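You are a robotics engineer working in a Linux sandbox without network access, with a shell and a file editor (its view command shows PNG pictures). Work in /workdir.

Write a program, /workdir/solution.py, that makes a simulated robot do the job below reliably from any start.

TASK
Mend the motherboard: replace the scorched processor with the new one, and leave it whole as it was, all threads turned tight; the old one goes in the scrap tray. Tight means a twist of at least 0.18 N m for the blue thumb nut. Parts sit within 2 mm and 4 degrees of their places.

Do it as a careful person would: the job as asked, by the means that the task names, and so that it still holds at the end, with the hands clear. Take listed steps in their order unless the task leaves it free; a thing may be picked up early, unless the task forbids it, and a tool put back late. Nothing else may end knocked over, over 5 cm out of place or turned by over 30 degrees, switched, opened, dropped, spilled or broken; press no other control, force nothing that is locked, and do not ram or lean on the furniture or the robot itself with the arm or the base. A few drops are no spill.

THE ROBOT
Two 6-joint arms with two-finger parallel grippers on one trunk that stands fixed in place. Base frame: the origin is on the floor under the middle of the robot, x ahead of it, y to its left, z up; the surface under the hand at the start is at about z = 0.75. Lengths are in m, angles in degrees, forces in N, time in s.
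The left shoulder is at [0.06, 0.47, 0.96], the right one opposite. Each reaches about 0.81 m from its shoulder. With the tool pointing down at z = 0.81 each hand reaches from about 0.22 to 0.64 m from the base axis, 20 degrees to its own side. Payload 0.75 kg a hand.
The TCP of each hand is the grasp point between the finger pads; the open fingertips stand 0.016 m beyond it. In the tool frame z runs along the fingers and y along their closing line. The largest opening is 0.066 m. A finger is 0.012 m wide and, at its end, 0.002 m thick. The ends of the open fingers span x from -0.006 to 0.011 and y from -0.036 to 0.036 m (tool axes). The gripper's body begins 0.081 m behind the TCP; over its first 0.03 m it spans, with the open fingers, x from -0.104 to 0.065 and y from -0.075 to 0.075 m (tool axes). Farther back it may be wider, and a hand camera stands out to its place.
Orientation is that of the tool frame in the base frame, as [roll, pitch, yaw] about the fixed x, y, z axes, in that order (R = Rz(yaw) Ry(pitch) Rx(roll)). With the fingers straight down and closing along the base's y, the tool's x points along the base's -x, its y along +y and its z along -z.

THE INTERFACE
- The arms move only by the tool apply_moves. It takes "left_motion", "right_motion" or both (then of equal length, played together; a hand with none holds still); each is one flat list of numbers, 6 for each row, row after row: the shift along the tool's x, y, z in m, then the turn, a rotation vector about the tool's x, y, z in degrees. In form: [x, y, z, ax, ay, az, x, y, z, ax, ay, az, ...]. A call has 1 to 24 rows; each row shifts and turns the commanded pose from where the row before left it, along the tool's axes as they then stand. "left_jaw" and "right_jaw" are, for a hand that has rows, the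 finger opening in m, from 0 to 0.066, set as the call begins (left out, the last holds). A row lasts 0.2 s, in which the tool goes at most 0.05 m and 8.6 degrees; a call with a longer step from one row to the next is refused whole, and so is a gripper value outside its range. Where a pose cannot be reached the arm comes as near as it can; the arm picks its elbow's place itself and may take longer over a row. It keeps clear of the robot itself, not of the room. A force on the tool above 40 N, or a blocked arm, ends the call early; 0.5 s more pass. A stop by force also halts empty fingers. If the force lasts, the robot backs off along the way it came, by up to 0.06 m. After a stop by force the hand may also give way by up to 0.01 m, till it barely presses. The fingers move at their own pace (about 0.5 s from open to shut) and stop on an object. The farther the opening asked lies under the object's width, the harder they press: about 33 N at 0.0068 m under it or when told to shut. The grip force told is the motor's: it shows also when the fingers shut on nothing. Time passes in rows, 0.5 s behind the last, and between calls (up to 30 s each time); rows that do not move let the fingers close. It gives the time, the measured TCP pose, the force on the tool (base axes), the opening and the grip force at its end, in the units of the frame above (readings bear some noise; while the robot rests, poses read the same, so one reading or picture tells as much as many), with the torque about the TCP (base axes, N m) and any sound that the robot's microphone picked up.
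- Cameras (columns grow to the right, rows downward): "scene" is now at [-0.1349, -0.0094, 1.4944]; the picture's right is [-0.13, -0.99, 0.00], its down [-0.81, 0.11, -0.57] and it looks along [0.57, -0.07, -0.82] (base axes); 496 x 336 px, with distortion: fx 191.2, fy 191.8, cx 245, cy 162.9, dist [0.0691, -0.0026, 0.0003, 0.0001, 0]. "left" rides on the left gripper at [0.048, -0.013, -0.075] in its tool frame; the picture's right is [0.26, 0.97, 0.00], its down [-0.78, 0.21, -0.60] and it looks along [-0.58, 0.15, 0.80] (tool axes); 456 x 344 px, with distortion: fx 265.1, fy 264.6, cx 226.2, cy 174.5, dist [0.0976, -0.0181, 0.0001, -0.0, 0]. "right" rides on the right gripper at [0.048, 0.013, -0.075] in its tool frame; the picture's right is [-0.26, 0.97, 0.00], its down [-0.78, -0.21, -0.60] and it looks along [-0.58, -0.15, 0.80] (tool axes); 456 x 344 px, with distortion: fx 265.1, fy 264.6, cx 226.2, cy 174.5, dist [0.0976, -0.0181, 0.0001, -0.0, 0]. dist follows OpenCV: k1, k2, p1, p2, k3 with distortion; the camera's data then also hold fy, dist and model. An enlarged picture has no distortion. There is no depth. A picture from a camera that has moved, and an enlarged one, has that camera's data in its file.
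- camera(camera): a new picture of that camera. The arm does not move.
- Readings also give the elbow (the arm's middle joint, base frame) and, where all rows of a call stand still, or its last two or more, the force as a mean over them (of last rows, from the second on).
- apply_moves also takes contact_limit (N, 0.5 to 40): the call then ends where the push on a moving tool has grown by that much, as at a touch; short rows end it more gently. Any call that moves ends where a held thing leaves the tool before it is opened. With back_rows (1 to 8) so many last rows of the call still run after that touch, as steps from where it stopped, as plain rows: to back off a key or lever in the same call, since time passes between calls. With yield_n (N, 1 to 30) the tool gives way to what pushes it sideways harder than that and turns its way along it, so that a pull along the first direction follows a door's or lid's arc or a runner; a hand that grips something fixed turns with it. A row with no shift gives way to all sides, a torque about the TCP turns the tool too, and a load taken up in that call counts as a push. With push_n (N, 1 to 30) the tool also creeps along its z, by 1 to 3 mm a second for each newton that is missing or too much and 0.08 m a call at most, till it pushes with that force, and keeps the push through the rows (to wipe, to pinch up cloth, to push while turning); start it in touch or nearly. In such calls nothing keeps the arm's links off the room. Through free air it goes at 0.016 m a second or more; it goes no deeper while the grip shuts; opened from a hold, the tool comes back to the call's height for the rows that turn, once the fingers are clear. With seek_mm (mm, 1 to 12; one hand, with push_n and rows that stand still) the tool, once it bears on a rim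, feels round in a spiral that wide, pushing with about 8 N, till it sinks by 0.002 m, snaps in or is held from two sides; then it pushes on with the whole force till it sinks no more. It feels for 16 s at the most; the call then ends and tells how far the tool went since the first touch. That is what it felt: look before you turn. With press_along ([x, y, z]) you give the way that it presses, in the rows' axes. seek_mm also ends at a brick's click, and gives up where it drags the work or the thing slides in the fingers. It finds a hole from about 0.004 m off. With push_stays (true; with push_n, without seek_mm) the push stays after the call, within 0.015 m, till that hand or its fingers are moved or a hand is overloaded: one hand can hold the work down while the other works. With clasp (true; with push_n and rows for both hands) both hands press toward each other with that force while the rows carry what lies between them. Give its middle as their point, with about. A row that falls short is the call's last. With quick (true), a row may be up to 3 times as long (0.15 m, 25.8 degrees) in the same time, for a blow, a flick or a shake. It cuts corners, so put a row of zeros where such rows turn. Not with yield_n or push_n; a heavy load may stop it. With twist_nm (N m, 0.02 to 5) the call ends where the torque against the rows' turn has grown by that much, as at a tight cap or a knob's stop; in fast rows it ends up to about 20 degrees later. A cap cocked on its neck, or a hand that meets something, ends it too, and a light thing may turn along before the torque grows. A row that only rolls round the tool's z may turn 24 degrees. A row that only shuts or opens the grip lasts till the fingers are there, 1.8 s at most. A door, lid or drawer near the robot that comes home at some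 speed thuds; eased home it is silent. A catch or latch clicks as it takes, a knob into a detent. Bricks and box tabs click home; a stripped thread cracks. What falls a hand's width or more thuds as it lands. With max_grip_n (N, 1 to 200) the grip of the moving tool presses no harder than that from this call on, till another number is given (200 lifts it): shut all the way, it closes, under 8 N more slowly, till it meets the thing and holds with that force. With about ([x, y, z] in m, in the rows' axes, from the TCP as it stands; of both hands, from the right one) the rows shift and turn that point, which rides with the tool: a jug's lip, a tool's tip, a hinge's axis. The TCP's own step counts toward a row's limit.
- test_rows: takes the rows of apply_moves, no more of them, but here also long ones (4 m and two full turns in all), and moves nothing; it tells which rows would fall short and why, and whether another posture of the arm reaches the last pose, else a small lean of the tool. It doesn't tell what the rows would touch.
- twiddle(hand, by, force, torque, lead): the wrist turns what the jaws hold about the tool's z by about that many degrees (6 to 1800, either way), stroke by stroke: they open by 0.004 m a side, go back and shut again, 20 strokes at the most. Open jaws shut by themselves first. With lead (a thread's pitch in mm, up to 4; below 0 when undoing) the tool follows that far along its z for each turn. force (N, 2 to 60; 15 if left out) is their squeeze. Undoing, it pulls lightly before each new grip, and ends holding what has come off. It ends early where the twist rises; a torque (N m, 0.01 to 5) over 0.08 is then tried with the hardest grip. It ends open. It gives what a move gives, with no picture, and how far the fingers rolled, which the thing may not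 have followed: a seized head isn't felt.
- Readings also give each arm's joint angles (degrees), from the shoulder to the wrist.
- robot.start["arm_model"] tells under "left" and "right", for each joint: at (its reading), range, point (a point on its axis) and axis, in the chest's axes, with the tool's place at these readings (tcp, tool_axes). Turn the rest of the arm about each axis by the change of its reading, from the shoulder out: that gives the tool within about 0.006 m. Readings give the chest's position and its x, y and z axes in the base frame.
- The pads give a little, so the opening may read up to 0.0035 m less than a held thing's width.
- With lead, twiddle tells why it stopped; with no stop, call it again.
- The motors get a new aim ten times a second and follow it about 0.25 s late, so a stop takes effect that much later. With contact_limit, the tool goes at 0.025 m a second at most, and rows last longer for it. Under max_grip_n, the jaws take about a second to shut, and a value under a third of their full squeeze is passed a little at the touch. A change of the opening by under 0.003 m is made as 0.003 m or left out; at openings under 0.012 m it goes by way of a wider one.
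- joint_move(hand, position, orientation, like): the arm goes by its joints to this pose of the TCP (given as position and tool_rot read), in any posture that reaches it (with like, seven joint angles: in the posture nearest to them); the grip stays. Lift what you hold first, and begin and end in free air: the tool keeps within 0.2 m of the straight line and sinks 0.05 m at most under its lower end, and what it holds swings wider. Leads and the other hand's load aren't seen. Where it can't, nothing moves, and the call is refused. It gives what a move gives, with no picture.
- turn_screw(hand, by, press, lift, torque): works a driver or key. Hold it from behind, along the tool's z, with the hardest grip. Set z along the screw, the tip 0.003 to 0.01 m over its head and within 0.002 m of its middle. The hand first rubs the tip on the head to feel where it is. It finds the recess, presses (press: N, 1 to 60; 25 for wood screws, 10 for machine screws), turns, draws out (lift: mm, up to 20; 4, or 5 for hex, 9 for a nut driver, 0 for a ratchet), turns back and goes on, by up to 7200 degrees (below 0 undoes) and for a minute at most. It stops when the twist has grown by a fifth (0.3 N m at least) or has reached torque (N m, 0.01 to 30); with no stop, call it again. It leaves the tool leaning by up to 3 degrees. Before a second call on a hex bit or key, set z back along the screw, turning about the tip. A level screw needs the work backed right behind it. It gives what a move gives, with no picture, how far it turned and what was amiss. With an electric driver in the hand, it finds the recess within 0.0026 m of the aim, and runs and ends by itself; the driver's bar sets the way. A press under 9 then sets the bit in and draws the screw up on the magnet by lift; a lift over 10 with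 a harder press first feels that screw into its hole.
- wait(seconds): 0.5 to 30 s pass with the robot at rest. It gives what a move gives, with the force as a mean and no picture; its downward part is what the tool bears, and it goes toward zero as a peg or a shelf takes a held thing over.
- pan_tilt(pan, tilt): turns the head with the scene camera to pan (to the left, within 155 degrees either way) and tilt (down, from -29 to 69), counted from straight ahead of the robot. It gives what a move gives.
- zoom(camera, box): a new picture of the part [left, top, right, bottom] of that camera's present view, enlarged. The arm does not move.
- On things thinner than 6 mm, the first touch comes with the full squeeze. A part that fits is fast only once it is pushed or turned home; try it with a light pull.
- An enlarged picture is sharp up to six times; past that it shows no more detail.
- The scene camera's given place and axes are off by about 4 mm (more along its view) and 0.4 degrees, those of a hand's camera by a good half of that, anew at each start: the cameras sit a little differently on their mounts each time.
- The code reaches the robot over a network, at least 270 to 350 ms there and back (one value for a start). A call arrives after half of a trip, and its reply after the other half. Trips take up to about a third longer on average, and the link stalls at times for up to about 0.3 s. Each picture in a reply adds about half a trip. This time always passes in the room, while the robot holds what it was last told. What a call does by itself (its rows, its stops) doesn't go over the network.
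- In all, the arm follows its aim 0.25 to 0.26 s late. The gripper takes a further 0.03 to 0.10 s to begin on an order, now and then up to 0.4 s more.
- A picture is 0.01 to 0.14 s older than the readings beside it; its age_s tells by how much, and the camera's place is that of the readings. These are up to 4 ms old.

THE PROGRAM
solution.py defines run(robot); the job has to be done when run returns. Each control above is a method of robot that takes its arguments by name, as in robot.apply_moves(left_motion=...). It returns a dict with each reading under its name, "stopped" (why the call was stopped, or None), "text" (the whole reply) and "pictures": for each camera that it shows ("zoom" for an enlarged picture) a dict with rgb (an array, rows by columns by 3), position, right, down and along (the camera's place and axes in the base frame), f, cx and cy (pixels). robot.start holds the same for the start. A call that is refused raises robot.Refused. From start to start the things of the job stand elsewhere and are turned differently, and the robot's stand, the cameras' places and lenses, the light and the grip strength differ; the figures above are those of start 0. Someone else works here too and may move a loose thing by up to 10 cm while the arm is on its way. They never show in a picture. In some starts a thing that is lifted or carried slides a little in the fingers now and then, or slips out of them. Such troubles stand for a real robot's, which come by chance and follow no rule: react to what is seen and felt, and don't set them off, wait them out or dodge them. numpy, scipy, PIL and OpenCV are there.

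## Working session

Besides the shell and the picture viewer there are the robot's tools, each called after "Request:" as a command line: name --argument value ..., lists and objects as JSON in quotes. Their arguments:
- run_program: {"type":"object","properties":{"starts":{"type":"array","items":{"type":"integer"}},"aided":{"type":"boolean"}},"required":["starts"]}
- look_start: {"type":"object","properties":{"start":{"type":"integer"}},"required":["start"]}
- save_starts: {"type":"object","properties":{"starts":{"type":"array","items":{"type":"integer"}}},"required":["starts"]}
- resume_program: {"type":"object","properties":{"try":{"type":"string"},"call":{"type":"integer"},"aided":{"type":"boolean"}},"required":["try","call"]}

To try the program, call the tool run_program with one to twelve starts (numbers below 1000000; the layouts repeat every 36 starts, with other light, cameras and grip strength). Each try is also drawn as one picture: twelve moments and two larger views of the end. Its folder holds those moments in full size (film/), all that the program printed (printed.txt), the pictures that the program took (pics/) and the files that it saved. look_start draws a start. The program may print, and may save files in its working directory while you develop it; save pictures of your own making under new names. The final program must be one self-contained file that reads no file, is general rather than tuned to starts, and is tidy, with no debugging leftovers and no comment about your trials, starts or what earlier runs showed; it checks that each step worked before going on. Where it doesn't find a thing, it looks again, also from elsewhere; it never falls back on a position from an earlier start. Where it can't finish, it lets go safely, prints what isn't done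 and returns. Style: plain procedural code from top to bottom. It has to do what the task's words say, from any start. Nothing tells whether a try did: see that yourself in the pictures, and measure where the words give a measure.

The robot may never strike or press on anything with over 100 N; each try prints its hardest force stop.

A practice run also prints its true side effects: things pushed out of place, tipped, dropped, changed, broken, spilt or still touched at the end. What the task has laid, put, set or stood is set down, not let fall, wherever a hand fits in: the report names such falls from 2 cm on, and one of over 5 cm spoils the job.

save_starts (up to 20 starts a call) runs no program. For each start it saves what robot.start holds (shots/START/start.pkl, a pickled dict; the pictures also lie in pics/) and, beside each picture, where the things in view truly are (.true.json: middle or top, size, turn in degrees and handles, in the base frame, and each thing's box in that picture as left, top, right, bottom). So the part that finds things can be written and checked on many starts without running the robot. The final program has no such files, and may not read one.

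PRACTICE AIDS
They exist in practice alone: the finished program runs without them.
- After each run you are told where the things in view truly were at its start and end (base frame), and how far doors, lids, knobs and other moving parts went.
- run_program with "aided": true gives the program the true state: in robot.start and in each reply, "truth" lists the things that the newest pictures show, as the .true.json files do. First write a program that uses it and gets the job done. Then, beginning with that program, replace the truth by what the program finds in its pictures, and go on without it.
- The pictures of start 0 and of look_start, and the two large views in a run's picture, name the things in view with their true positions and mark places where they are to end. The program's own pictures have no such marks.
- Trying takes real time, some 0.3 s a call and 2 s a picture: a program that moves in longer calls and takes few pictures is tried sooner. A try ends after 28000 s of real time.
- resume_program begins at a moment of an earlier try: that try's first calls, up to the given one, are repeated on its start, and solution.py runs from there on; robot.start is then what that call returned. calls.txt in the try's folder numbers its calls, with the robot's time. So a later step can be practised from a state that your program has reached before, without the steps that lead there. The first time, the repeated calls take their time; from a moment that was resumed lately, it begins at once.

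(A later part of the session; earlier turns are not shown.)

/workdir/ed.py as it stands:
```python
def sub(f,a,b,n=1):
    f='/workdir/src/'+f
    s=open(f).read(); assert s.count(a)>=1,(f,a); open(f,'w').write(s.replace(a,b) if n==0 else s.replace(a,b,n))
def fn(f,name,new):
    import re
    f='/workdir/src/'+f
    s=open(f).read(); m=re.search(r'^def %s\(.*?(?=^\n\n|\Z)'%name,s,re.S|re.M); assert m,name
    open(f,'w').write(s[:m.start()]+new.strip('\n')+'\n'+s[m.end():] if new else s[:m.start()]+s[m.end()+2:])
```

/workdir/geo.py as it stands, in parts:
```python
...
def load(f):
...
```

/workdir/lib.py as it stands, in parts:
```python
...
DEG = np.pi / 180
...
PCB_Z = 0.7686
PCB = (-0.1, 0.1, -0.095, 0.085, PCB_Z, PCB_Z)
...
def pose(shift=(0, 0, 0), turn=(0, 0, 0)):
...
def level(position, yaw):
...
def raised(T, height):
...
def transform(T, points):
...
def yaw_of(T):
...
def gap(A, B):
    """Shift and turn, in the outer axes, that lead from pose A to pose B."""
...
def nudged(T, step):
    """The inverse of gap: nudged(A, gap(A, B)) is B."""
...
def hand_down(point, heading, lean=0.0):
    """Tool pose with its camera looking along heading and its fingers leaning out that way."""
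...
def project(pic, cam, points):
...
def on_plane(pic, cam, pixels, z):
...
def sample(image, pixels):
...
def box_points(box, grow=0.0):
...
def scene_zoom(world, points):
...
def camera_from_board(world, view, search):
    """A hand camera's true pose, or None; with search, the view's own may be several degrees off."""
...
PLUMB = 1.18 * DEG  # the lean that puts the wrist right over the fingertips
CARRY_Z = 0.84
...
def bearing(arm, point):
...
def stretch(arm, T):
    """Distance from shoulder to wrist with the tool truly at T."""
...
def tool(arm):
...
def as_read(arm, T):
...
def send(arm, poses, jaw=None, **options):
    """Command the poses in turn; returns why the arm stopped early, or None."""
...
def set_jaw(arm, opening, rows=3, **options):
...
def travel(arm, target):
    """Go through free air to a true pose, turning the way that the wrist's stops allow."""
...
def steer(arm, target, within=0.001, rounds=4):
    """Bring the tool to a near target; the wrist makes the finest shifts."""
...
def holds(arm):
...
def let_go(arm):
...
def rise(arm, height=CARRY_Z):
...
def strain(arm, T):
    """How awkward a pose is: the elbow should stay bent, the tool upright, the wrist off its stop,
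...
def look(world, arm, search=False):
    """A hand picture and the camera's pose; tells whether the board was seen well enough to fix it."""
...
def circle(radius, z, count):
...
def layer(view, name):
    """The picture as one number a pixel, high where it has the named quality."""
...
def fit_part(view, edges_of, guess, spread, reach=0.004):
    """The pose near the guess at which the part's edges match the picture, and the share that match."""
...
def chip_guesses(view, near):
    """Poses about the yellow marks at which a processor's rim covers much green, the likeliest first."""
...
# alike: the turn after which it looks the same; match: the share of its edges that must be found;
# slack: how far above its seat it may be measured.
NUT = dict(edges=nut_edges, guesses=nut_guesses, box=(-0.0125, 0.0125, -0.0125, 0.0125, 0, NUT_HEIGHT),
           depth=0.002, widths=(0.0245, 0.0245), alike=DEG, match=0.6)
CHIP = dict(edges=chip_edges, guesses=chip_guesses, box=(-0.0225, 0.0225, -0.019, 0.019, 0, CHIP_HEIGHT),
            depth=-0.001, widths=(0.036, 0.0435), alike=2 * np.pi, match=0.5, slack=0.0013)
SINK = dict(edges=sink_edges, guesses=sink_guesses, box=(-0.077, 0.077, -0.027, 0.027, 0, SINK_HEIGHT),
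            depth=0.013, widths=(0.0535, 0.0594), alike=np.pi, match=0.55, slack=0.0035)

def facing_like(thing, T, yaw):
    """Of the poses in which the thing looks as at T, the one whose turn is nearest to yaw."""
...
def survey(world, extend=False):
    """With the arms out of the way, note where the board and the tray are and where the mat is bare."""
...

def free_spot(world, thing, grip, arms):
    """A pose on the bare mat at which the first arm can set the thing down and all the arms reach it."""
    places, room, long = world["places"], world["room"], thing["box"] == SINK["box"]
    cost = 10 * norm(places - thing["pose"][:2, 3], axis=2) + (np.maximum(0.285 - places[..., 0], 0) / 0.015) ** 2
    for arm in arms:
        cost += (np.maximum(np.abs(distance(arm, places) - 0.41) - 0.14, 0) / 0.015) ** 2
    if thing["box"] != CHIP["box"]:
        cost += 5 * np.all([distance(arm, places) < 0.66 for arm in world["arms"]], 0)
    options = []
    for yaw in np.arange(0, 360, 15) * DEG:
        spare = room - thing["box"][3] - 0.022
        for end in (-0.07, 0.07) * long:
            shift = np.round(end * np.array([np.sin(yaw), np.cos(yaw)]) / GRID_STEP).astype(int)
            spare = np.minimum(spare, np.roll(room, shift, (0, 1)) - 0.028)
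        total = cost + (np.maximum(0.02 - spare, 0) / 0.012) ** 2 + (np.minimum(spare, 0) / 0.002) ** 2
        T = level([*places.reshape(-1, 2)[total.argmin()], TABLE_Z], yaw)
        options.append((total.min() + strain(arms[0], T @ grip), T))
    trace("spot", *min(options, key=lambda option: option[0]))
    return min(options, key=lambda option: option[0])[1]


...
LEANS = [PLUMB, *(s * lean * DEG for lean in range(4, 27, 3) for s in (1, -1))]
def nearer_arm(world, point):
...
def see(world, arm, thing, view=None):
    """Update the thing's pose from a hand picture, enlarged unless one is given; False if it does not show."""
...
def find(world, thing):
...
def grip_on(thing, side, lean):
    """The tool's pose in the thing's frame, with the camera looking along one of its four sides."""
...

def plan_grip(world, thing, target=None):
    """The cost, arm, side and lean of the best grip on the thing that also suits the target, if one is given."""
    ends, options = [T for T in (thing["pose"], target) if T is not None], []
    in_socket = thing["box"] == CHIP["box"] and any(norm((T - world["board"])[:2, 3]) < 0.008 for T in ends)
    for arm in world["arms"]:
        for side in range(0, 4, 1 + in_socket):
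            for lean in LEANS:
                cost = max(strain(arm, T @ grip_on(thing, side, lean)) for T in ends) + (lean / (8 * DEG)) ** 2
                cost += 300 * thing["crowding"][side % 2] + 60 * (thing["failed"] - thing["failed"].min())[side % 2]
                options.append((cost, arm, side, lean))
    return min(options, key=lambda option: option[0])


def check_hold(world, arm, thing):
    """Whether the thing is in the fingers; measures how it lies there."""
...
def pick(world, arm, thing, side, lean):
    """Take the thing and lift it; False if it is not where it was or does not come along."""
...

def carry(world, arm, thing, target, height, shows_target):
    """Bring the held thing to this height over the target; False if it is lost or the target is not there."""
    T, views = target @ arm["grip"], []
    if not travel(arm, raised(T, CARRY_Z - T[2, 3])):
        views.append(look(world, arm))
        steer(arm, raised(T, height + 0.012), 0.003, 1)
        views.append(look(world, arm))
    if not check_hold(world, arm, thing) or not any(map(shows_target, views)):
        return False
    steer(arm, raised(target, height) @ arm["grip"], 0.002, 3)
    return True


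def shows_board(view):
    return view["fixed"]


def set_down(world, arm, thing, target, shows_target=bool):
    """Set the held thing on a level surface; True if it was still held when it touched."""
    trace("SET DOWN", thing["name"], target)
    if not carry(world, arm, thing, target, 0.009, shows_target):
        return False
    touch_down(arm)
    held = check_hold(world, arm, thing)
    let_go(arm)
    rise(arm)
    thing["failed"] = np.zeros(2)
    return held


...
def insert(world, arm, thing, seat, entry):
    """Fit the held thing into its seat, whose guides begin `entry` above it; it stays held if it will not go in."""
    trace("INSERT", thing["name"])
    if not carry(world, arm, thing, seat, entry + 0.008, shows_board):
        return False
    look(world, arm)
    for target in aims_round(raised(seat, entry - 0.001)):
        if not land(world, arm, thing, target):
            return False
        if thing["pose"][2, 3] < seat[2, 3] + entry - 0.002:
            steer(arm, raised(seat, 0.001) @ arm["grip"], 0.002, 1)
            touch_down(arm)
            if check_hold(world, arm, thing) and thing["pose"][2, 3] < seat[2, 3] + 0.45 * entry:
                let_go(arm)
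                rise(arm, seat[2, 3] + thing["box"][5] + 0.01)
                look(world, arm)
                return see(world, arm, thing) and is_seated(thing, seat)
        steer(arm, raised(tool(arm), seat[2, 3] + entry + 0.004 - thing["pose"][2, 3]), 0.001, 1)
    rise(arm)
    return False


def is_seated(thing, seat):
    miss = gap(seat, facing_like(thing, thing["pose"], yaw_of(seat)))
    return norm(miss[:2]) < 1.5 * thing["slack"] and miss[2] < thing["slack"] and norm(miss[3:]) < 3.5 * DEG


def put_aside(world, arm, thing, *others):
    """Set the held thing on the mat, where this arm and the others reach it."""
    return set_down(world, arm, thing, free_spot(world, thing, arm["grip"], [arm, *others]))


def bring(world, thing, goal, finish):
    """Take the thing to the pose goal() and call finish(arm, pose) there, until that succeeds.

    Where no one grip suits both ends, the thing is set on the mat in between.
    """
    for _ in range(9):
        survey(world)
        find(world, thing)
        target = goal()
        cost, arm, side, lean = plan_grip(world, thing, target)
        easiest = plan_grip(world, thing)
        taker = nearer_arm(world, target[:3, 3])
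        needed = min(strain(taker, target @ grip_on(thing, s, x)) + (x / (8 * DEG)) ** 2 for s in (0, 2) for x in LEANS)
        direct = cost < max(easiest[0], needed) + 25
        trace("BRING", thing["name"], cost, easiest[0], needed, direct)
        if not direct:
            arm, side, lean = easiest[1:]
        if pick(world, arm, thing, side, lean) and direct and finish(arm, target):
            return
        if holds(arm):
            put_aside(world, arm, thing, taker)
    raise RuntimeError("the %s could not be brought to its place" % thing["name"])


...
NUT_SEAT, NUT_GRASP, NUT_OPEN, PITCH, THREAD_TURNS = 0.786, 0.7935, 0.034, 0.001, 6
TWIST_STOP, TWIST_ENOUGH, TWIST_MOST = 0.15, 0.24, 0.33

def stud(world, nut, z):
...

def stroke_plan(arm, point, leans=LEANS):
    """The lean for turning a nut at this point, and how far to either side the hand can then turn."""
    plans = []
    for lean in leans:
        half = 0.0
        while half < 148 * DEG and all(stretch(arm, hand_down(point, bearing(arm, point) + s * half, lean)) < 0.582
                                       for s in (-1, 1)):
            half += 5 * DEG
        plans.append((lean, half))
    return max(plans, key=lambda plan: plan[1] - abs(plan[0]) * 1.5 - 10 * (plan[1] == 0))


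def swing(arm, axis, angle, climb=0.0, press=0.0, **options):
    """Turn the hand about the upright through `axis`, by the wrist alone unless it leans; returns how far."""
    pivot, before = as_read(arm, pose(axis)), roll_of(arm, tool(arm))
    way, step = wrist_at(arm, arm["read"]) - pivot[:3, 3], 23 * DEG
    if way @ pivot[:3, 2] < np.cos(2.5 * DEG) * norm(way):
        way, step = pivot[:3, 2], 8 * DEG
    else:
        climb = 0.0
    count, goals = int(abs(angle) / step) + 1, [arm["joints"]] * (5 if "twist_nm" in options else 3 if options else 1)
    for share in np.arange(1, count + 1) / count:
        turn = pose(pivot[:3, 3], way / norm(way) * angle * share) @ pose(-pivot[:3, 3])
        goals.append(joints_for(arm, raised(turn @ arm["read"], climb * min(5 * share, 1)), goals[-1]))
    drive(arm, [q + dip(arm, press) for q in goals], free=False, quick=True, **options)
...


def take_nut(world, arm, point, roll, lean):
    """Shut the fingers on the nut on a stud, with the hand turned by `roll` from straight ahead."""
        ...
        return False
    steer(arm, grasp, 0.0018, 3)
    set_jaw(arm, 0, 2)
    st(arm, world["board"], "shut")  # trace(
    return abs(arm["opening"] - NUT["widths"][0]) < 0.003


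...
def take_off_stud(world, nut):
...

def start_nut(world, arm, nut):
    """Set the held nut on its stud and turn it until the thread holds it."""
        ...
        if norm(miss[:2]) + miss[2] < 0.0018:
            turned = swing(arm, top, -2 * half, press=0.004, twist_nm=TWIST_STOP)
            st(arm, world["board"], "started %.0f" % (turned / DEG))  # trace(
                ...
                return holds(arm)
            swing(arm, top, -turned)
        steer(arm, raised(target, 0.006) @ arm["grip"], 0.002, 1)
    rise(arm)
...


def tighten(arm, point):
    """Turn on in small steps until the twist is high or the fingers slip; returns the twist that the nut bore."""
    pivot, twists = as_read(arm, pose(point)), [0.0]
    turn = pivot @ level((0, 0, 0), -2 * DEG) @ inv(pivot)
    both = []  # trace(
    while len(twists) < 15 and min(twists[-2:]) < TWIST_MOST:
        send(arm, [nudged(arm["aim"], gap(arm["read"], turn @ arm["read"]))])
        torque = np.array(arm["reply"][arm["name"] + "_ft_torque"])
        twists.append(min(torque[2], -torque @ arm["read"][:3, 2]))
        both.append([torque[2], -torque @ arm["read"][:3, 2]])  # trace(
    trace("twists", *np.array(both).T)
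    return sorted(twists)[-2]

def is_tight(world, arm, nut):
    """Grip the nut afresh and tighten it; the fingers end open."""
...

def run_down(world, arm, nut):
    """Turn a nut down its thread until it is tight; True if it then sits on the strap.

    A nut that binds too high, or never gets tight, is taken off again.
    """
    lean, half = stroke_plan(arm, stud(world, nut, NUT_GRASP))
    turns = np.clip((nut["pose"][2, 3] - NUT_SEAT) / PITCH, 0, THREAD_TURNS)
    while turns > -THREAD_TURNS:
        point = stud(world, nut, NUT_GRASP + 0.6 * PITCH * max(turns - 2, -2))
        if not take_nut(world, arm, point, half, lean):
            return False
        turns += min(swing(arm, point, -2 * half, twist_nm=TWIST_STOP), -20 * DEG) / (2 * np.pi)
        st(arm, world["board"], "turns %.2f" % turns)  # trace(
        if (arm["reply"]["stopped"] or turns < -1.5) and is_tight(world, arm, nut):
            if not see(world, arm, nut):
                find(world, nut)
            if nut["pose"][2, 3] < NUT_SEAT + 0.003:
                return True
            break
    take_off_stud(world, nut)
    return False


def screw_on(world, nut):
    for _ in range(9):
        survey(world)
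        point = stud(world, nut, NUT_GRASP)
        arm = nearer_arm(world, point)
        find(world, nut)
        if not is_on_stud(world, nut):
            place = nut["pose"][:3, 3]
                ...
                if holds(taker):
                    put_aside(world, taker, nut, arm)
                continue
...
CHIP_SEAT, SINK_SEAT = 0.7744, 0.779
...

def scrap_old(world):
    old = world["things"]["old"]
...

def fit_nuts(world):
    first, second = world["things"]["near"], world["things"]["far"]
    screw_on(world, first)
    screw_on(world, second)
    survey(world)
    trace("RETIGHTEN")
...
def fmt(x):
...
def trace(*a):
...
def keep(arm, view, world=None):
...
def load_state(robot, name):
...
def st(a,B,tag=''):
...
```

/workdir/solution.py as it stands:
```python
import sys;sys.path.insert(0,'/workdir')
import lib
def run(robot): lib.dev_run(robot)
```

```bash
cd /workdir && cat > /tmp/e5.py <<'EOF'
from ed import sub, fn
sub('f_nuts.py','TWIST_STOP, TWIST_ENOUGH, TWIST_MOST = 0.15, 0.24, 0.33','TWIST_FELT, TWIST_ENOUGH, TWIST_MOST = 0.2, 0.27, 0.33')
fn('f_nuts.py','stroke_plan','''
def stroke_plan(arm, point, leans=LEANS):
    """The lean for turning a nut at this point, and how far to either side the hand can then turn."""
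    rolls, ahead = np.arange(0, 151, 5) * DEG, bearing(arm, point)
    stretches = np.array([[max(stretch(arm, hand_down(point, ahead + s * roll, lean)) for s in (-1, 1))
                           - 0.008 * (lean == PLUMB) for roll in rolls] for lean in leans])
    for longest in (0.572, 0.582, 0.592):
        halves = (np.cumprod(stretches < longest, 1).sum(1) - 1) * rolls[1]
        best = np.argmax(halves - 1.5 * np.abs(leans) - 10 * (halves <= 0))
        if halves[best] > 33 * DEG:
            break
    return leans[best], halves[best]
''')
sub('f_nuts.py','''(5 if "twist_nm" in options else 3 if options else 1)''','''(3 if "jaw" in options else 1)''')
sub('f_nuts.py','''    steer(arm, grasp, 0.0018, 3)
    set_jaw(arm, 0, 2)
''','''    steer(arm, grasp, 0.0018, 3)
    if arm["adrift"] or set_jaw(arm, 0, 2):
        return False
''')
sub('f_nuts.py','''def start_nut(''','''def twist(arm):
    """The torque against screwing on; in a leaning hand it reads high about the upright and low about the tool."""
    return np.array(arm["reply"][arm["name"] + "_ft_torque"]) @ ([0, 0, 1] - arm["read"][:3, 2]) / 2


def binds(arm):
    return arm["adrift"] or twist(arm) > TWIST_FELT or arm["opening"] < NUT["widths"][0] - 0.0013


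def turn_on(arm, axis, angle, step, press):
    """Screw the gripped nut on by this angle, step by step for as long as it runs freely; returns how far it went."""
    count, turned = max(round(angle / step), 1), 0.0
    log = []  # trace(
    for _ in range(count):
        turned -= swing(arm, axis, -angle / count, press=press)
        log.append(twist(arm))  # trace(
        if binds(arm):
            break
    trace("felt", np.array(log))
    return turned


def start_nut(''')
sub('f_nuts.py','''swing(arm, top, -2 * half, press=0.004, twist_nm=TWIST_STOP)''','''turn_on(arm, top, 2 * half, 45 * DEG, 0.004)''')
sub('f_nuts.py','''swing(arm, top, -turned)''','''swing(arm, top, turned)''')
fn('f_nuts.py','is_tight','')
fn('f_nuts.py','tighten','''
def tighten(arm, point):
    """Turn on in small steps until the twist is high or the fingers slip; returns the twist that the nut bore."""
    pivot, twists = as_read(arm, pose(point)), [0.0]
    turn = pivot @ level((0, 0, 0), -2 * DEG) @ inv(pivot)
    while len(twists) < 17 and min(twists[-2:]) < TWIST_MOST and not arm["adrift"]:
        send(arm, [nudged(arm["aim"], gap(arm["read"], turn @ arm["read"]))])
        twists.append(twist(arm))
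    trace("twists", np.array(twists[1:]))
    return max(twists)
''')
fn('f_nuts.py','run_down','''
def run_down(world, arm, nut):
    """Turn a nut down its thread until it is tight; True if it then sits on the strap.

    A nut that binds too high, or never gets tight, is taken off again.
    """
    lean, half = stroke_plan(arm, stud(world, nut, NUT_GRASP))
    turns, borne = np.clip((nut["pose"][2, 3] - NUT_SEAT) / PITCH, 0, THREAD_TURNS), [0.0]
    while turns > -1.5 * THREAD_TURNS:
        point = stud(world, nut, NUT_GRASP + 0.6 * PITCH * max(turns - 2, -2))
        if not take_nut(world, arm, point, half, lean):
            return False
        turned = turn_on(arm, point, 2 * half, (45 if turns > 2 else 15) * DEG, 0.002 * (turns > 4.5))
        turns -= max(turned, 20 * DEG) / (2 * np.pi)
        st(arm, world["board"], "turns %.2f" % turns)  # trace(
        if binds(arm) and take_nut(world, arm, point, 15 * DEG, lean):
            borne.append(tighten(arm, point))
        if borne[-1] > TWIST_ENOUGH or min(borne[-3:]) > TWIST_FELT:
            let_go(arm)
            look(world, arm)
            nut["pose"] = level(stud(world, nut, NUT_SEAT), 0)
            if not see(world, arm, nut):
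                rise(arm)
                find(world, nut)
            if nut["pose"][2, 3] < NUT_SEAT + 0.003:
                return True
            break
    take_off_stud(world, nut)
    return False
''')
fn('g_job.py','fit_nuts','''
def fit_nuts(world):
    for key in ("near", "far"):
        screw_on(world, world["things"][key])
''')
fn('e_handling.py','is_seated','''
def is_seated(thing, seat):
    miss = gap(seat, facing_like(thing, thing["pose"], yaw_of(seat)))
    highest = transform(thing["pose"], box_points(thing["box"]))[:, 2].max() - thing["box"][5] - seat[2, 3]
    return max(norm(miss[:2]), highest) < thing["slack"] and abs(miss[5]) < 3.5 * DEG
''')
sub('d_things.py','slack=0.0013','slack=0.002');sub('d_things.py','slack=0.0035','slack=0.006')
sub('d_things.py','how far above its seat it may be measured','how far from its seat it may seem to be when it is within its guides')
# spots that suit the next grip too
sub('e_handling.py','''def free_spot(world, thing, grip, arms):
    """A pose on the bare mat at which the first arm can set the thing down and all the arms reach it."""''','''def free_spot(world, thing, grips):
    """A pose on the bare mat that suits all the grips, each given with its arm."""''')
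sub('e_handling.py','''    for arm in arms:
        cost +=''','''    for arm, _ in grips:
        cost +=''')
sub('e_handling.py','strain(arms[0], T @ grip), T))','sum(strain(arm, T @ grip) for arm, grip in grips), T))')
fn('e_handling.py','put_aside','''
def put_aside(world, arm, thing, *next_grips):
    """Set the held thing on the mat, so that it lies well for the next grips."""
    return set_down(world, arm, thing, free_spot(world, thing, [(arm, arm["grip"]), *next_grips]))
''')
sub('f_nuts.py','put_aside(world, taker, nut, arm)','put_aside(world, taker, nut, (arm, grip_on(nut, 0, PLUMB)))')
fn('e_handling.py','plan_grip','''
def plan_grip(world, thing, ends, as_it_lies=True):
    """The cost, arm, side and lean of the grip that best suits the thing in all these poses."""
    in_socket = thing["box"] == CHIP["box"] and any(norm((T - world["board"])[:2, 3]) < 0.008 for T in ends)
    hindrance = (300 * thing["crowding"] + 60 * (thing["failed"] - thing["failed"].min())) * as_it_lies
    options = []
    for arm in world["arms"]:
        for side in range(0, 4, 1 + in_socket):
            for lean in LEANS:
                cost = max(strain(arm, T @ grip_on(thing, side, lean)) for T in ends) + (lean / (8 * DEG)) ** 2
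                options.append((cost + hindrance[side % 2], arm, side, lean))
    return min(options, key=lambda option: option[0])
''')
sub('g_job.py','plan_grip(world, thing)','plan_grip(world, thing, [thing["pose"]])')
fn('e_handling.py','bring','''
def bring(world, thing, goal, finish):
    """Take the thing to the pose goal() and call finish(arm, pose) there, until that succeeds.

    Where no one grip suits both ends, the thing is set on the mat in between.
    """
    for _ in range(12):
        survey(world)
        find(world, thing)
        target = goal()
        first, whole = plan_grip(world, thing, [thing["pose"]]), plan_grip(world, thing, [thing["pose"], target])
        last = plan_grip(world, thing, [target], False)
        direct = whole[0] < max(first[0], last[0]) + 25
        trace("BRING", thing["name"], whole[0], first[0], last[0], direct)
        _, arm, side, lean = whole if direct else first
        if pick(world, arm, thing, side, lean) and direct and finish(arm, target):
            return
        if holds(arm):
            put_aside(world, arm, thing, (last[1], grip_on(thing, *last[2:])))
    raise RuntimeError("the %s could not be brought to its place" % thing["name"])
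''')
fn('e_handling.py','shows_board','''
def board_is_there(world, views):
    """Whether the hand's views, or else the head, show the board where it was."""
    if any(view["fixed"] for view in views):
        return True
    view = dict(pic=scene_zoom(world, transform(world["board"], box_points(PCB, 0.004))), cam=world["eye"], hidden=0)
    cam = camera_from_board(world, view, False)
    trace("head check", view["count"], cam is not None and gap(cam, world["eye"]))
    keep(None, view, world)
    middle = transform(world["board"], (0, 0, PCB_Z))
    return cam is not None and norm(on_plane(view["pic"], world["eye"], project(view["pic"], cam, middle), PCB_Z) - middle) < 0.003
''')
sub('e_handling.py','def carry(world, arm, thing, target, height, shows_target)','def carry(world, arm, thing, target, height, is_there)')
sub('e_handling.py','not any(map(shows_target, views))','is_there and not is_there(world, views)')
sub('e_handling.py','shows_target=bool','is_there=None');sub('e_handling.py','shows_target','is_there',0)
sub('e_handling.py','shows_board','board_is_there',0);sub('f_nuts.py','shows_board','board_is_there',0)
fn('g_job.py','scrap_old','''
def tray_is_there(world, views):
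    """Whether the last view shows the tray's red all round its middle."""
    view = views[-1]
    pixels = project(view["pic"], view["cam"], circle(0.042, 0, 36)[None, :, 0] + world["tray"])
    red, free = sample(layer(view, "red"), pixels) > 0.15, sample(1 - view["hidden"], pixels) > 0
    trace("tray", red.sum(), free.sum())
    return red.sum() > 0.6 * free.sum()


def scrap_old(world):
    old = world["things"]["old"]

    def in_tray():
        return level(world["tray"], bearing(nearer_arm(world, world["tray"]), world["tray"]))

    def lay_in(arm, target):
        if not set_down(world, arm, old, target, tray_is_there):
            return False
        survey(world)
        return norm(old["pose"][:2, 3] - world["tray"][:2]) < 0.028

    bring(world, old, in_tray, lay_in)
''')
fn('e_handling.py','carry','''
def carry(world, arm, thing, target, height, is_there):
    """Bring the held thing to this height over the target; False if it is lost or the target is not there."""
    T, views = target @ arm["grip"], []
    if not travel(arm, raised(T, CARRY_Z - T[2, 3])):
        views.append(look(world, arm))
        steer(arm, raised(T, height + 0.012), 0.003, 1)
        views.append(look(world, arm))
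    if not (check_hold(world, arm, thing) and views) or (is_there and not is_there(world, views)):
        return False
    steer(arm, raised(target, height) @ arm["grip"], 0.002, 3)
    return True
''')
EOF
python3 -c "exec(open('/tmp/e5.py').read())"; sed -i 's/else: top|=.*/else: top|={x.id for g in getattr(n,"targets",[]) for x in ast.walk(g) if isinstance(x,ast.Name)}/' lint.py; python3 build.py check && python3 lint.py /tmp/final.py; grep -h "^tray" runs/037*/trace.txt | paste - - | tr '\t\n' ' ;'; python3 - <<'EOF'
from lib import *
import time
w=pickle.load(open('runs/037_start57/s1.pkl','rb'));a=w['arms'][0]
t=time.time()
for d in np.arange(0.56,0.69,0.01):
    p=np.array([0.06+d*0.7,0.47-d*0.714,0.7935]); print('%.2f'%d,np.array(stroke_plan(a,p))/DEG,end=' ')
print(time.time()-t)
EOF
```

```text
unused top: set()
shadows solve_pose {'fit'}
shadows misreading {'swing'}
shadows line_to {'swing'}
shadows send {'swing'}
shadows best_fit {'fit'}
shadows see {'fit'}
UNDEFINED run {'trouble'}
lines 1559 long [973, 1175, 1527]
tray 19 26 tray 16 29;tray 25 24 tray 17 28;tray 25 34 tray 17 30;tray 29 25 tray 24 33;tray 22 29 tray 21 27;tray 20 31 tray 18 32;tray 22 21 tray 17 30;tray 28 25 tray 20 32;0.56 [  1.18 150.  ] 0.57 [  1.18 150.  ] 0.58 [16. 65.] 0.59 [19. 60.] 0.60 [22. 55.] 0.61 [25. 50.] 0.62 [25. 40.] 0.63 [25. 35.] 0.64 [25. 35.] 0.65 [25. 35.] 0.66 [25. 25.] 0.67 [25. 10.] 0.68 [ 1.18 -5.  ] 1.0293161869049072
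```

```bash
cd /workdir && python3 - <<'EOF'
from ed import sub
sub('g_job.py','> 0.6 * free.sum()','> 0.4 * free.sum()')
EOF
python3 build.py dev; cat > t22.py <<'EOF'
from lib import *
import lib
lib.trace=lambda *a:print(*map(fmt,a)); lib.keep=lambda *a:None
class R:
    Refused=KeyError
    def __getattr__(s,n): return lambda **k:dict(w['arms'][0]['reply'],stopped=None,pictures={'zoom':V['pic']})
w=load_state(R(),'runs/037_start44/s4.pkl');a=w['arms'][0]
import glob
V=[v for v in (pickle.load(open(f,'rb')) for f in sorted(glob.glob('runs/037_start44/views/0[89]*.pkl'))) if 'name' not in v and 'board' not in v][-1]
for t in w['things'].values(): t.update(NUT if "nut" in t["name"] else SINK if "sink" in t["name"] else CHIP)
n=w['things']['new'];n.update(pose=level((0.306,0.277,0.75),135*DEG),crowding=np.zeros(2))
T=raised(w['board'],CHIP_SEAT);last=plan_grip(w,n,[T],False);print(last[0],last[1]['name'],last[2:])
n['pose']=free_spot(w,n,[(a,grip_on(n,2,PLUMB)),(last[1],grip_on(n,*last[2:]))]);print(plan_grip(w,n,[n['pose'],T])[::2])
n['pose']=T@pose((0,0,0.0004),(0.02,0,0));print(is_seated(n,T),twist(a),binds(a),board_is_there(w,[]))
print(turn_on(a,tool(a)[:3,3],1.0,0.3,0.002),tighten(a,tool(a)[:3,3]))
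EOF
python3 t22.py
```

```text
0.25941756450364145 left (0, 0.020594885173533087)
spot 3.275 <304.0 276.0 750.0 yaw -150.0 tilt 0.0>
(np.float64(2.023659756768983), 0)
head check 1045 [0.7 0.0 2.0|0.0 0.1 -0.0]
True 0.0008672374738093363 True True
felt [0.]
twists []
0.0 0.0
```

Request:
run_program --starts '[80,81,82,86,88,89,90,91,92,94,96,97]'

```text
start 80: the program ran to its end; ended at 1669 s after 828 calls; force stops 0; side effects: none; picture: runs/038_start80/film.png
truly, at the start (base frame, m): returned motherboard middle [0.407, 0.029, 0.772], turned -61.0 degrees; new processor middle [0.405, 0.284, 0.766], turned -176.0 degrees; heat sink middle [0.412, 0.032, 0.797], turned -61.0 degrees; blue thumb nut middle [0.379, 0.09, 0.794], turned -61.0 degrees; blue thumb nut middle [0.444, -0.026, 0.794], turned -61.0 degrees; scrap tray top [0.519, -0.257, 0.754], turned -79.0 degrees; processor holder middle [0.426, 0.247, 0.76], turned -82.0 degrees; scrap tray middle [0.519, -0.257, 0.761], turned -79.0 degrees
truly, at the end (base frame, m): returned motherboard middle [0.406, 0.026, 0.772], turned -63.0 degrees; heat sink middle [0.411, 0.028, 0.797], turned -62.0 degrees; blue thumb nut middle [0.38, 0.087, 0.794], turned 139.0 degrees; blue thumb nut middle [0.44, -0.03, 0.794], turned -153.0 degrees; scorched processor middle [0.516, -0.256, 0.756], turned 24.0 degrees; scrap tray top [0.519, -0.257, 0.754], turned -79.0 degrees

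start 81: the program ran to its end; ended at 1302 s after 683 calls; force stops 0; side effects: none; picture: runs/038_start81/film.png
truly, at the start (base frame, m): returned motherboard middle [0.407, 0.029, 0.772], turned -89.0 degrees; new processor middle [0.438, 0.248, 0.759], turned 162.0 degrees; heat sink middle [0.412, 0.029, 0.797], turned -89.0 degrees; blue thumb nut middle [0.41, 0.095, 0.794], turned -89.0 degrees; blue thumb nut middle [0.413, -0.037, 0.794], turned -89.0 degrees; scrap tray top [0.531, -0.192, 0.754], turned -97.0 degrees; processor holder middle [0.457, 0.297, 0.76], turned -81.0 degrees; scrap tray middle [0.531, -0.192, 0.761], turned -97.0 degrees
truly, at the end (base frame, m): returned motherboard middle [0.407, 0.029, 0.772], turned -89.0 degrees; heat sink middle [0.411, 0.029, 0.797], turned -89.0 degrees; blue thumb nut middle [0.41, 0.095, 0.794], turned 112.0 degrees; blue thumb nut middle [0.413, -0.037, 0.794], turned 114.0 degrees; scorched processor middle [0.528, -0.194, 0.756], turned 31.0 degrees; scrap tray top [0.531, -0.192, 0.754], turned -97.0 degrees; processor holder middle [0.457, 0.297, 0.76], turned -81.0 degrees

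start 82: the program ran to its end; ended at 904 s after 464 calls; force stops 0; side effects: none; picture: runs/038_start82/film.png
truly, at the start (base frame, m): returned motherboard middle [0.389, 0.099, 0.772], turned -73.0 degrees; new processor middle [0.551, 0.366, 0.765], turned -55.0 degrees; heat sink middle [0.394, 0.101, 0.797], turned -73.0 degrees; blue thumb nut middle [0.374, 0.164, 0.794], turned -73.0 degrees; blue thumb nut middle [0.413, 0.038, 0.794], turned -73.0 degrees; scrap tray top [0.566, -0.133, 0.754], turned -99.0 degrees; scrap tray middle [0.566, -0.133, 0.761], turned -99.0 degrees; processor holder middle [0.506, 0.337, 0.76], turned -88.0 degrees
truly, at the end (base frame, m): returned motherboard middle [0.389, 0.099, 0.772], turned -73.0 degrees; new processor middle [0.551, 0.366, 0.765], turned -55.0 degrees; heat sink middle [0.345, 0.342, 0.767], turned -30.0 degrees; blue thumb nut middle [0.34, 0.256, 0.757], turned -24.0 degrees; blue thumb nut middle [0.531, 0.192, 0.757], turned 13.0 degrees; scorched processor middle [0.564, -0.132, 0.756], turned 33.0 degrees; scrap tray top [0.566, -0.134, 0.754], turned -99.0 degrees; scrap tray middle [0.566, -0.134, 0.761], turned -99.0 degrees; folded yellow t-shirt middle [0.677, -0.426, 0.779], turned -89.0 degrees; folded yellow t-shirt middle [0.695, -0.433, 0.759], turned -91.0 degrees; processor change leaflet middle [0.776, 0.199, 0.883], turned -80.0 degrees; processor holder middle [0.506, 0.337, 0.76], turned -88.0 degrees
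FAILED fit the new processor RuntimeError: the new processor could not be brought to its place

start 86: the program ran to its end; ended at 1301 s after 659 calls; force stops 0; side effects: none; picture: runs/038_start86/film.png
truly, at the start (base frame, m): returned motherboard middle [0.425, -0.02, 0.772], turned -78.0 degrees; new processor middle [0.392, 0.207, 0.757], turned 69.0 degrees; heat sink middle [0.43, -0.019, 0.797], turned -78.0 degrees; blue thumb nut middle [0.416, 0.045, 0.794], turned -78.0 degrees; blue thumb nut middle [0.443, -0.084, 0.794], turned -78.0 degrees; scrap tray top [0.482, -0.251, 0.754], turned -102.0 degrees; scrap tray middle [0.482, -0.251, 0.761], turned -102.0 degrees; processor holder middle [0.457, 0.214, 0.76], turned -98.0 degrees; processor change leaflet middle [0.716, -0.091, 0.883], turned -100.0 degrees
truly, at the end (base frame, m): returned motherboard middle [0.424, -0.02, 0.772], turned -78.0 degrees; heat sink middle [0.429, -0.02, 0.797], turned -78.0 degrees; blue thumb nut middle [0.416, 0.045, 0.794], turned 106.0 degrees; blue thumb nut middle [0.443, -0.084, 0.794], turned 142.0 degrees; scorched processor middle [0.478, -0.253, 0.756], turned 28.0 degrees; scrap tray top [0.482, -0.25, 0.754], turned -102.0 degrees

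start 88: the program ran to its end; ended at 1311 s after 683 calls; force stops 0; side effects: none; picture: runs/038_start88/film.png
truly, at the start (base frame, m): returned motherboard middle [0.397, -0.008, 0.772], turned -102.0 degrees; new processor middle [0.539, 0.207, 0.765], turned -35.0 degrees; heat sink middle [0.402, -0.009, 0.797], turned -102.0 degrees; blue thumb nut middle [0.416, 0.055, 0.794], turned -102.0 degrees; blue thumb nut middle [0.388, -0.074, 0.794], turned -102.0 degrees; scrap tray top [0.558, -0.232, 0.754], turned -92.0 degrees; processor holder middle [0.495, 0.195, 0.76], turned -90.0 degrees; scrap tray middle [0.558, -0.232, 0.761], turned -92.0 degrees
truly, at the end (base frame, m): returned motherboard middle [0.397, -0.008, 0.772], turned -102.0 degrees; heat sink middle [0.402, -0.01, 0.797], turned -102.0 degrees; blue thumb nut middle [0.416, 0.055, 0.794], turned 106.0 degrees; blue thumb nut middle [0.387, -0.074, 0.794], turned 115.0 degrees; scorched processor middle [0.554, -0.234, 0.756], turned 25.0 degrees; scrap tray top [0.558, -0.231, 0.754], turned -92.0 degrees

start 89: the program ran to its end; ended at 1376 s after 711 calls; force stops 0; side effects: none; picture: runs/038_start89/film.png
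truly, at the start (base frame, m): returned motherboard middle [0.415, 0.04, 0.772], turned -106.0 degrees; new processor middle [0.478, 0.213, 0.764], turned 39.0 degrees; heat sink middle [0.42, 0.039, 0.797], turned -106.0 degrees; blue thumb nut middle [0.438, 0.103, 0.794], turned -106.0 degrees; blue thumb nut middle [0.402, -0.024, 0.794], turned -106.0 degrees; scrap tray top [0.464, -0.26, 0.754], turned -106.0 degrees; scrap tray middle [0.464, -0.26, 0.761], turned -106.0 degrees; processor holder middle [0.434, 0.245, 0.76], turned -94.0 degrees; processor change leaflet middle [0.715, 0.073, 0.883], turned -74.0 degrees
truly, at the end (base frame, m): returned motherboard middle [0.415, 0.04, 0.772], turned -106.0 degrees; new processor middle [0.419, 0.039, 0.777], turned -106.0 degrees; heat sink middle [0.419, 0.04, 0.797], turned -106.0 degrees; blue thumb nut middle [0.438, 0.103, 0.794], turned 83.0 degrees; blue thumb nut middle [0.401, -0.024, 0.794], turned 117.0 degrees; scorched processor middle [0.462, -0.261, 0.756], turned 28.0 degrees; scrap tray top [0.464, -0.259, 0.754], turned -106.0 degrees

start 90: the program ran to its end; ended at 1329 s after 711 calls; force stops 0; side effects: none; picture: runs/038_start90/film.png
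truly, at the start (base frame, m): returned motherboard middle [0.415, 0.082, 0.772], turned -120.0 degrees; new processor middle [0.43, 0.317, 0.759], turned -114.0 degrees; heat sink middle [0.42, 0.079, 0.797], turned -120.0 degrees; blue thumb nut middle [0.453, 0.136, 0.794], turned -120.0 degrees; blue thumb nut middle [0.387, 0.022, 0.794], turned -120.0 degrees; scrap tray top [0.528, -0.192, 0.754], turned -108.0 degrees; processor holder middle [0.473, 0.299, 0.76], turned -97.0 degrees; scrap tray middle [0.528, -0.192, 0.761], turned -108.0 degrees
truly, at the end (base frame, m): returned motherboard middle [0.415, 0.082, 0.772], turned -120.0 degrees; heat sink middle [0.42, 0.079, 0.797], turned -120.0 degrees; blue thumb nut middle [0.452, 0.136, 0.794], turned 71.0 degrees; blue thumb nut middle [0.386, 0.022, 0.794], turned 100.0 degrees; scorched processor middle [0.524, -0.197, 0.756], turned 31.0 degrees; scrap tray top [0.528, -0.192, 0.754], turned -108.0 degrees

start 91: the program ran to its end; ended at 1239 s after 662 calls; force stops 0; side effects: none; picture: runs/038_start91/film.png
truly, at the start (base frame, m): returned motherboard middle [0.377, 0.037, 0.772], turned -93.0 degrees; new processor middle [0.528, 0.265, 0.771], turned 137.0 degrees; heat sink middle [0.382, 0.036, 0.797], turned -93.0 degrees; blue thumb nut middle [0.386, 0.102, 0.794], turned -93.0 degrees; blue thumb nut middle [0.378, -0.03, 0.794], turned -93.0 degrees; scrap tray top [0.534, -0.168, 0.754], turned -74.0 degrees; processor holder middle [0.495, 0.267, 0.76], turned -83.0 degrees; scrap tray middle [0.534, -0.168, 0.761], turned -74.0 degrees; processor change leaflet middle [0.769, 0.037, 0.883], turned -105.0 degrees
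truly, at the end (base frame, m): returned motherboard middle [0.377, 0.037, 0.772], turned -93.0 degrees; heat sink middle [0.382, 0.036, 0.797], turned -93.0 degrees; blue thumb nut middle [0.386, 0.102, 0.794], turned 42.0 degrees; blue thumb nut middle [0.378, -0.03, 0.794], turned 121.0 degrees; scorched processor middle [0.53, -0.168, 0.756], turned 32.0 degrees; scrap tray top [0.534, -0.167, 0.754], turned -74.0 degrees

start 92: the program ran to its end; ended at 1406 s after 710 calls; force stops 0; side effects: none; picture: runs/038_start92/film.png
truly, at the start (base frame, m): returned motherboard middle [0.376, 0.086, 0.772], turned -93.0 degrees; new processor middle [0.512, 0.269, 0.759], turned -110.0 degrees; heat sink middle [0.381, 0.086, 0.797], turned -93.0 degrees; blue thumb nut middle [0.384, 0.151, 0.794], turned -93.0 degrees; blue thumb nut middle [0.378, 0.02, 0.794], turned -93.0 degrees; scrap tray top [0.515, -0.132, 0.754], turned -101.0 degrees; processor holder middle [0.458, 0.294, 0.76], turned -77.0 degrees; scrap tray middle [0.515, -0.132, 0.761], turned -101.0 degrees; processor change leaflet middle [0.719, 0.056, 0.883], turned -90.0 degrees
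truly, at the end (base frame, m): returned motherboard middle [0.376, 0.086, 0.772], turned -93.0 degrees; heat sink middle [0.38, 0.086, 0.797], turned -93.0 degrees; blue thumb nut middle [0.384, 0.152, 0.794], turned 110.0 degrees; blue thumb nut middle [0.378, 0.02, 0.794], turned 118.0 degrees; scorched processor middle [0.515, -0.131, 0.756], turned 36.0 degrees; scrap tray top [0.515, -0.132, 0.754], turned -101.0 degrees; processor holder middle [0.455, 0.297, 0.76], turned -77.0 degrees

start 94: the program ran to its end; ended at 1265 s after 656 calls; force stops 0; side effects: none; picture: runs/038_start94/film.png
truly, at the start (base frame, m): returned motherboard middle [0.413, 0.02, 0.772], turned -92.0 degrees; new processor middle [0.383, 0.183, 0.758], turned 45.0 degrees; heat sink middle [0.418, 0.02, 0.797], turned -92.0 degrees; blue thumb nut middle [0.42, 0.086, 0.794], turned -92.0 degrees; blue thumb nut middle [0.415, -0.046, 0.794], turned -92.0 degrees; scrap tray top [0.489, -0.223, 0.754], turned -96.0 degrees; processor holder middle [0.45, 0.221, 0.76], turned -96.0 degrees; scrap tray middle [0.489, -0.223, 0.761], turned -96.0 degrees; processor change leaflet middle [0.718, -0.095, 0.883], turned -95.0 degrees
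truly, at the end (base frame, m): returned motherboard middle [0.413, 0.02, 0.772], turned -92.0 degrees; heat sink middle [0.418, 0.02, 0.797], turned -92.0 degrees; blue thumb nut middle [0.42, 0.086, 0.794], turned 108.0 degrees; blue thumb nut middle [0.415, -0.046, 0.794], turned 100.0 degrees; scorched processor middle [0.49, -0.229, 0.756], turned 31.0 degrees; scrap tray top [0.489, -0.223, 0.754], turned -96.0 degrees

start 96: the program ran to its end; ended at 1349 s after 706 calls; force stops 0; side effects: none; picture: runs/038_start96/film.png
truly, at the start (base frame, m): returned motherboard middle [0.42, 0.135, 0.772], turned -69.0 degrees; new processor middle [0.41, 0.312, 0.766], turned -78.0 degrees; heat sink middle [0.425, 0.136, 0.797], turned -69.0 degrees; blue thumb nut middle [0.401, 0.198, 0.794], turned -69.0 degrees; blue thumb nut middle [0.449, 0.075, 0.794], turned -69.0 degrees; scrap tray top [0.471, -0.12, 0.754], turned -129.0 degrees; scrap tray middle [0.471, -0.12, 0.761], turned -129.0 degrees; processor holder middle [0.407, 0.353, 0.76], turned -73.0 degrees
truly, at the end (base frame, m): returned motherboard middle [0.42, 0.135, 0.772], turned -69.0 degrees; heat sink middle [0.424, 0.137, 0.797], turned -69.0 degrees; blue thumb nut middle [0.401, 0.198, 0.794], turned 145.0 degrees; blue thumb nut middle [0.448, 0.075, 0.794], turned 138.0 degrees; scorched processor middle [0.467, -0.125, 0.756], turned 42.0 degrees; scrap tray top [0.471, -0.12, 0.754], turned -129.0 degrees; processor holder middle [0.407, 0.353, 0.76], turned -73.0 degrees

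start 97: the program ran to its end; ended at 2493 s after 1179 calls; force stops 0; side effects: none; picture: runs/038_start97/film.png
truly, at the start (base frame, m): returned motherboard middle [0.468, -0.04, 0.772], turned -85.0 degrees; new processor middle [0.495, 0.14, 0.772], turned -102.0 degrees; heat sink middle [0.473, -0.039, 0.797], turned -85.0 degrees; blue thumb nut middle [0.467, 0.027, 0.794], turned -85.0 degrees; blue thumb nut middle [0.48, -0.105, 0.794], turned -85.0 degrees; scrap tray top [0.555, -0.26, 0.754], turned -85.0 degrees; processor holder middle [0.494, 0.163, 0.76], turned -102.0 degrees; scrap tray middle [0.555, -0.26, 0.761], turned -85.0 degrees
truly, at the end (base frame, m): returned motherboard middle [0.467, -0.038, 0.772], turned -84.0 degrees; new processor middle [0.472, -0.038, 0.777], turned -84.0 degrees; heat sink middle [0.473, -0.038, 0.797], turned -84.0 degrees; blue thumb nut middle [0.465, 0.028, 0.794], turned 87.0 degrees; blue thumb nut middle [0.479, -0.103, 0.794], turned 108.0 degrees; scorched processor middle [0.551, -0.257, 0.756], turned 22.0 degrees; scrap tray top [0.555, -0.26, 0.754], turned -85.0 degrees
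```

```bash
cd /workdir; ./ov.sh runs/038*
```

```text
038_start80:  |0 |1 UNl1........ set UNr13................. set |2 pick set |3 pick set pick set |4 pick set pick ins |5 pick ins |6 pick starts*.......T pick starts*..............T DONE
038_start81:  |0 |1 UNl1........ set UNr1........ set |2 pick set |3 pick set |4 pick set pick ins |5 pick ins |6 pick starts*.......T pick starts*.......T DONE
038_start82:  |0 |1 UNl1........ set UNl1........ set |2 pick set |3 pick set pick set |4 pick pick pick pick pick pick pick pick pick pick pick pick
038_start86:  |0 |1 UNl1........ set UNr1........ set |2 pick set |3 pick set |4 pick pick ins |5 pick ins |6 pick starts*.......T pick starts*.......T DONE
038_start88:  |0 |1 UNl1........ set UNr1........ set |2 pick set |3 pick set pick set |4 pick ins |5 pick ins |6 pick starts*.......T pick starts*.......T DONE
038_start89:  |0 |1 UNl1........ set UNr1........ set |2 pick set |3 pick set pick set |4 pick set pick ins |5 pick ins |6 pick starts*.......T pick starts*.......T DONE
038_start90:  |0 |1 UNl1........ set UNl1........ set |2 pick set |3 pick set pick set |4 pick set pick ins |5 pick ins |6 pick starts*.......T pick starts*.......T DONE
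038_start91:  |0 |1 UNl1........ set UNr1........ set |2 pick set |3 pick set |4 pick pick ins |5 pick ins |6 pick starts*.......T pick starts*.......T DONE
038_start92:  |0 |1 UNl1........ set UNl1........ set |2 pick set |3 pick set pick LOST@561  pick set |4 pick set LOST@679  pick ins |5 pick ins |6 pick starts*.......T pick starts*.......T DONE
038_start94:  |0 |1 UNl1........ set UNr1........ set |2 pick set |3 pick set |4 pick ins |5 pick ins |6 pick starts*.......T pick starts*.......T DONE
038_start96:  |0 |1 UNl1........ set UNl1........ set |2 pick set |3 pick set pick set |4 pick ins |5 pick ins |6 pick starts*.......T pick starts*.......T DONE
038_start97:  |0 |1 UNl19.................................. set UNr1........ set |2 pick set |3 pick set |4 pick set pick ins |5 pick ins |6 pick starts*................................T pick starts*.......T DONE
```

```bash
cd /workdir && sed -n '/STEP 4/,$p' runs/038_start82/trace.txt | grep -v -E "^(view.*None|board)" | sed -E 's/ +/ /g; s/board <[^>]*>//' | cut -c1-140 | head -26; sed -n '/STEP 4/,$p' runs/038_start82/trace.txt | grep -E "^view" | head -12 | awk '{printf "%s:%s ",$2,$3}'
```

```text
STEP 4 fit the new processor 554.7
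view 85 562.7 False
view 86 562.7 False
see new processor 0
view 87 568.5 False
view 88 568.5 False
see new processor 0
view 91 583.5 False
view 92 583.5 False
see new processor 0
look 190 [0.7 2.0 -0.9|0.2 0.3 0.1]
view 93 590 True
view 94 590 True
see new processor 0.534 <571.5 -145.6 783.7 yaw 124.5 tilt 4.1>  hand [ 36.31 -55.28 53.54]
crowding 0.119 0.5
BRING new processor 89.66 57.77 0.5213 False
PICK new processor right 0 1.18
steer [18.9 7.7 4.3|0.2 0.0 -1.7] [ -4.12 -18.33 7.05] 598.3
steer [12.5 4.7 -3.6|-1.1 1.8 -1.3] [ -3.08 -13.64 5.18] 600.4
see new processor 0
view 98 617.2 False
view 99 617.2 False
see new processor 0
view 102 629.5 False
view 103 629.5 False
see new processor 0
81:None 82:None 83:None 84:None 85:562.7 86:562.7 87:568.5 88:568.5 89:None 90:None 91:583.5 92:583.5 
```

```bash
cd /workdir && python3 vw.py 038_start82 4 0.7 83 84 86 88 89 90 92 94 95
```

```text
(no output)
```

View /workdir/pics/m1.png

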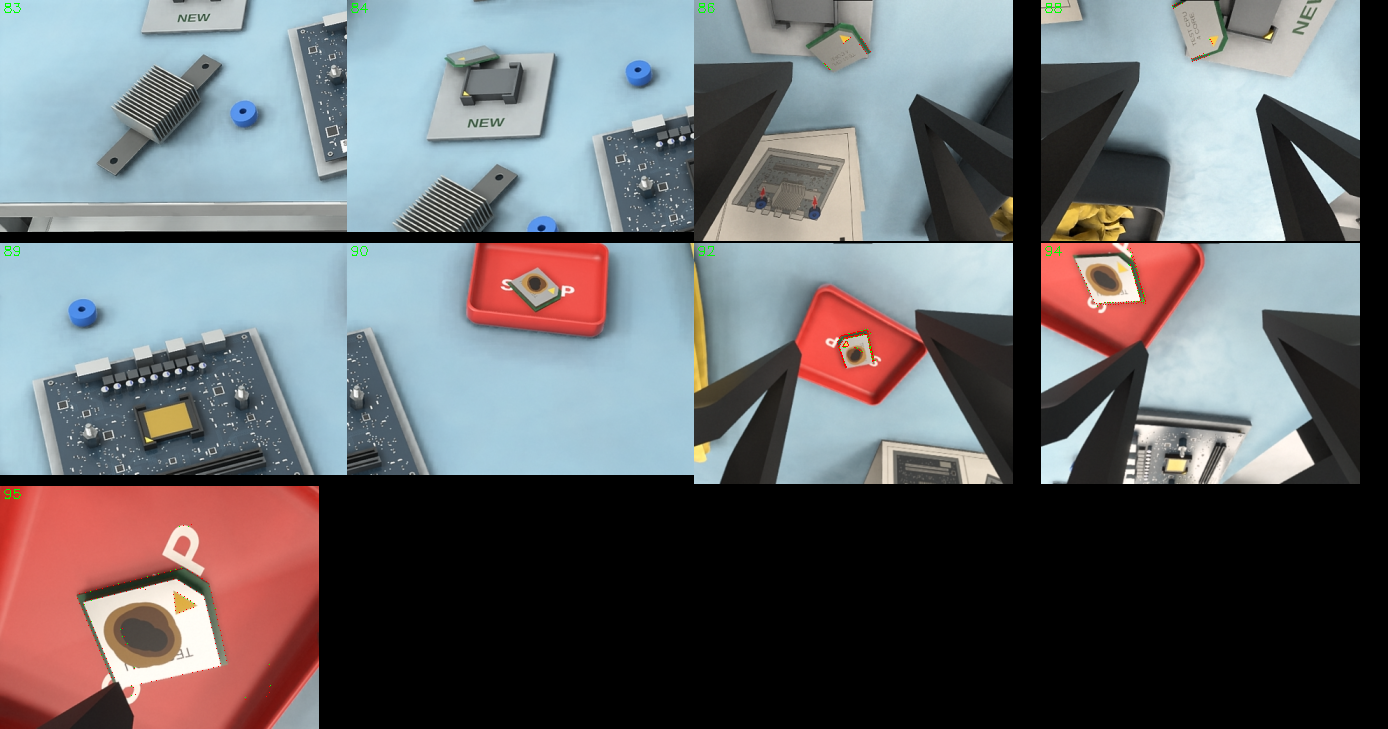

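```bash
cd /workdir && cat > t23.py <<'EOF'
from lib import *
import lib,sys
for n in (84,86,88):
    v=pickle.load(open('runs/038_start82/views/%03d.pkl'%n,'rb')); v.pop('drawn',0)
    G=chip_guesses(v,np.array([0.56,0.36,0.758]))
    print(n,np.array(v['scores']))
    for g in G:
        if n==84: print('  ',fmt(g)); continue
        T,s=fit_part(v,chip_edges,g,[0.006,0.006,0.006,0.15,0.15,0.15]); T2,s2=fit_part(v,chip_edges,T,[0.006,0.006,0.006,0.15,0.15,0.15]); print('  ',fmt(g),fmt(T),'%.2f'%s,fmt(T2),'%.2f'%s2)
    if n==86:
        im=np.hstack([cv2.resize(np.uint8(np.clip(x,0,255))[:130,130:290],None,fx=3,fy=3,interpolation=cv2.INTER_CUBIC) for x in (v['pic']['rgb'][:,:,::-1],np.dstack([0*v['green'],v['green']*900,v['yellow']*900]))]); cv2.imwrite('pics/m1.png',im)
EOF
python3 t23.py; python3 -c "
import json,glob
for f in glob.glob('/workdir/shots/10/*/*scene*.true.json')+glob.glob('/workdir/shots/10/*scene*.true.json'):
    j=json.load(open(f)); print([t for t in (j if isinstance(j,list) else j.get('things',j.values())) if 'new' in str(t)][:1])"
```

```text
84 [0.37 0.33 0.32 0.1  0.1  0.09]
   <569.4 379.9 754.8 yaw -54.0 tilt 14.3>
   <569.3 375.8 758.0 yaw -66.0 tilt 0.0>
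   <569.3 386.1 754.3 yaw -36.0 tilt 28.6>
86 []
88 []
[{'name': 'new processor', 'centre': [0.551, 0.366, 0.765], 'size': [0.045, 0.038, 0.005], 'yaw': -55.0, 'tilt': 26, 'foot_top_z': [0.75, 0.779], 'box': [141, 150, 154, 156]}]
```

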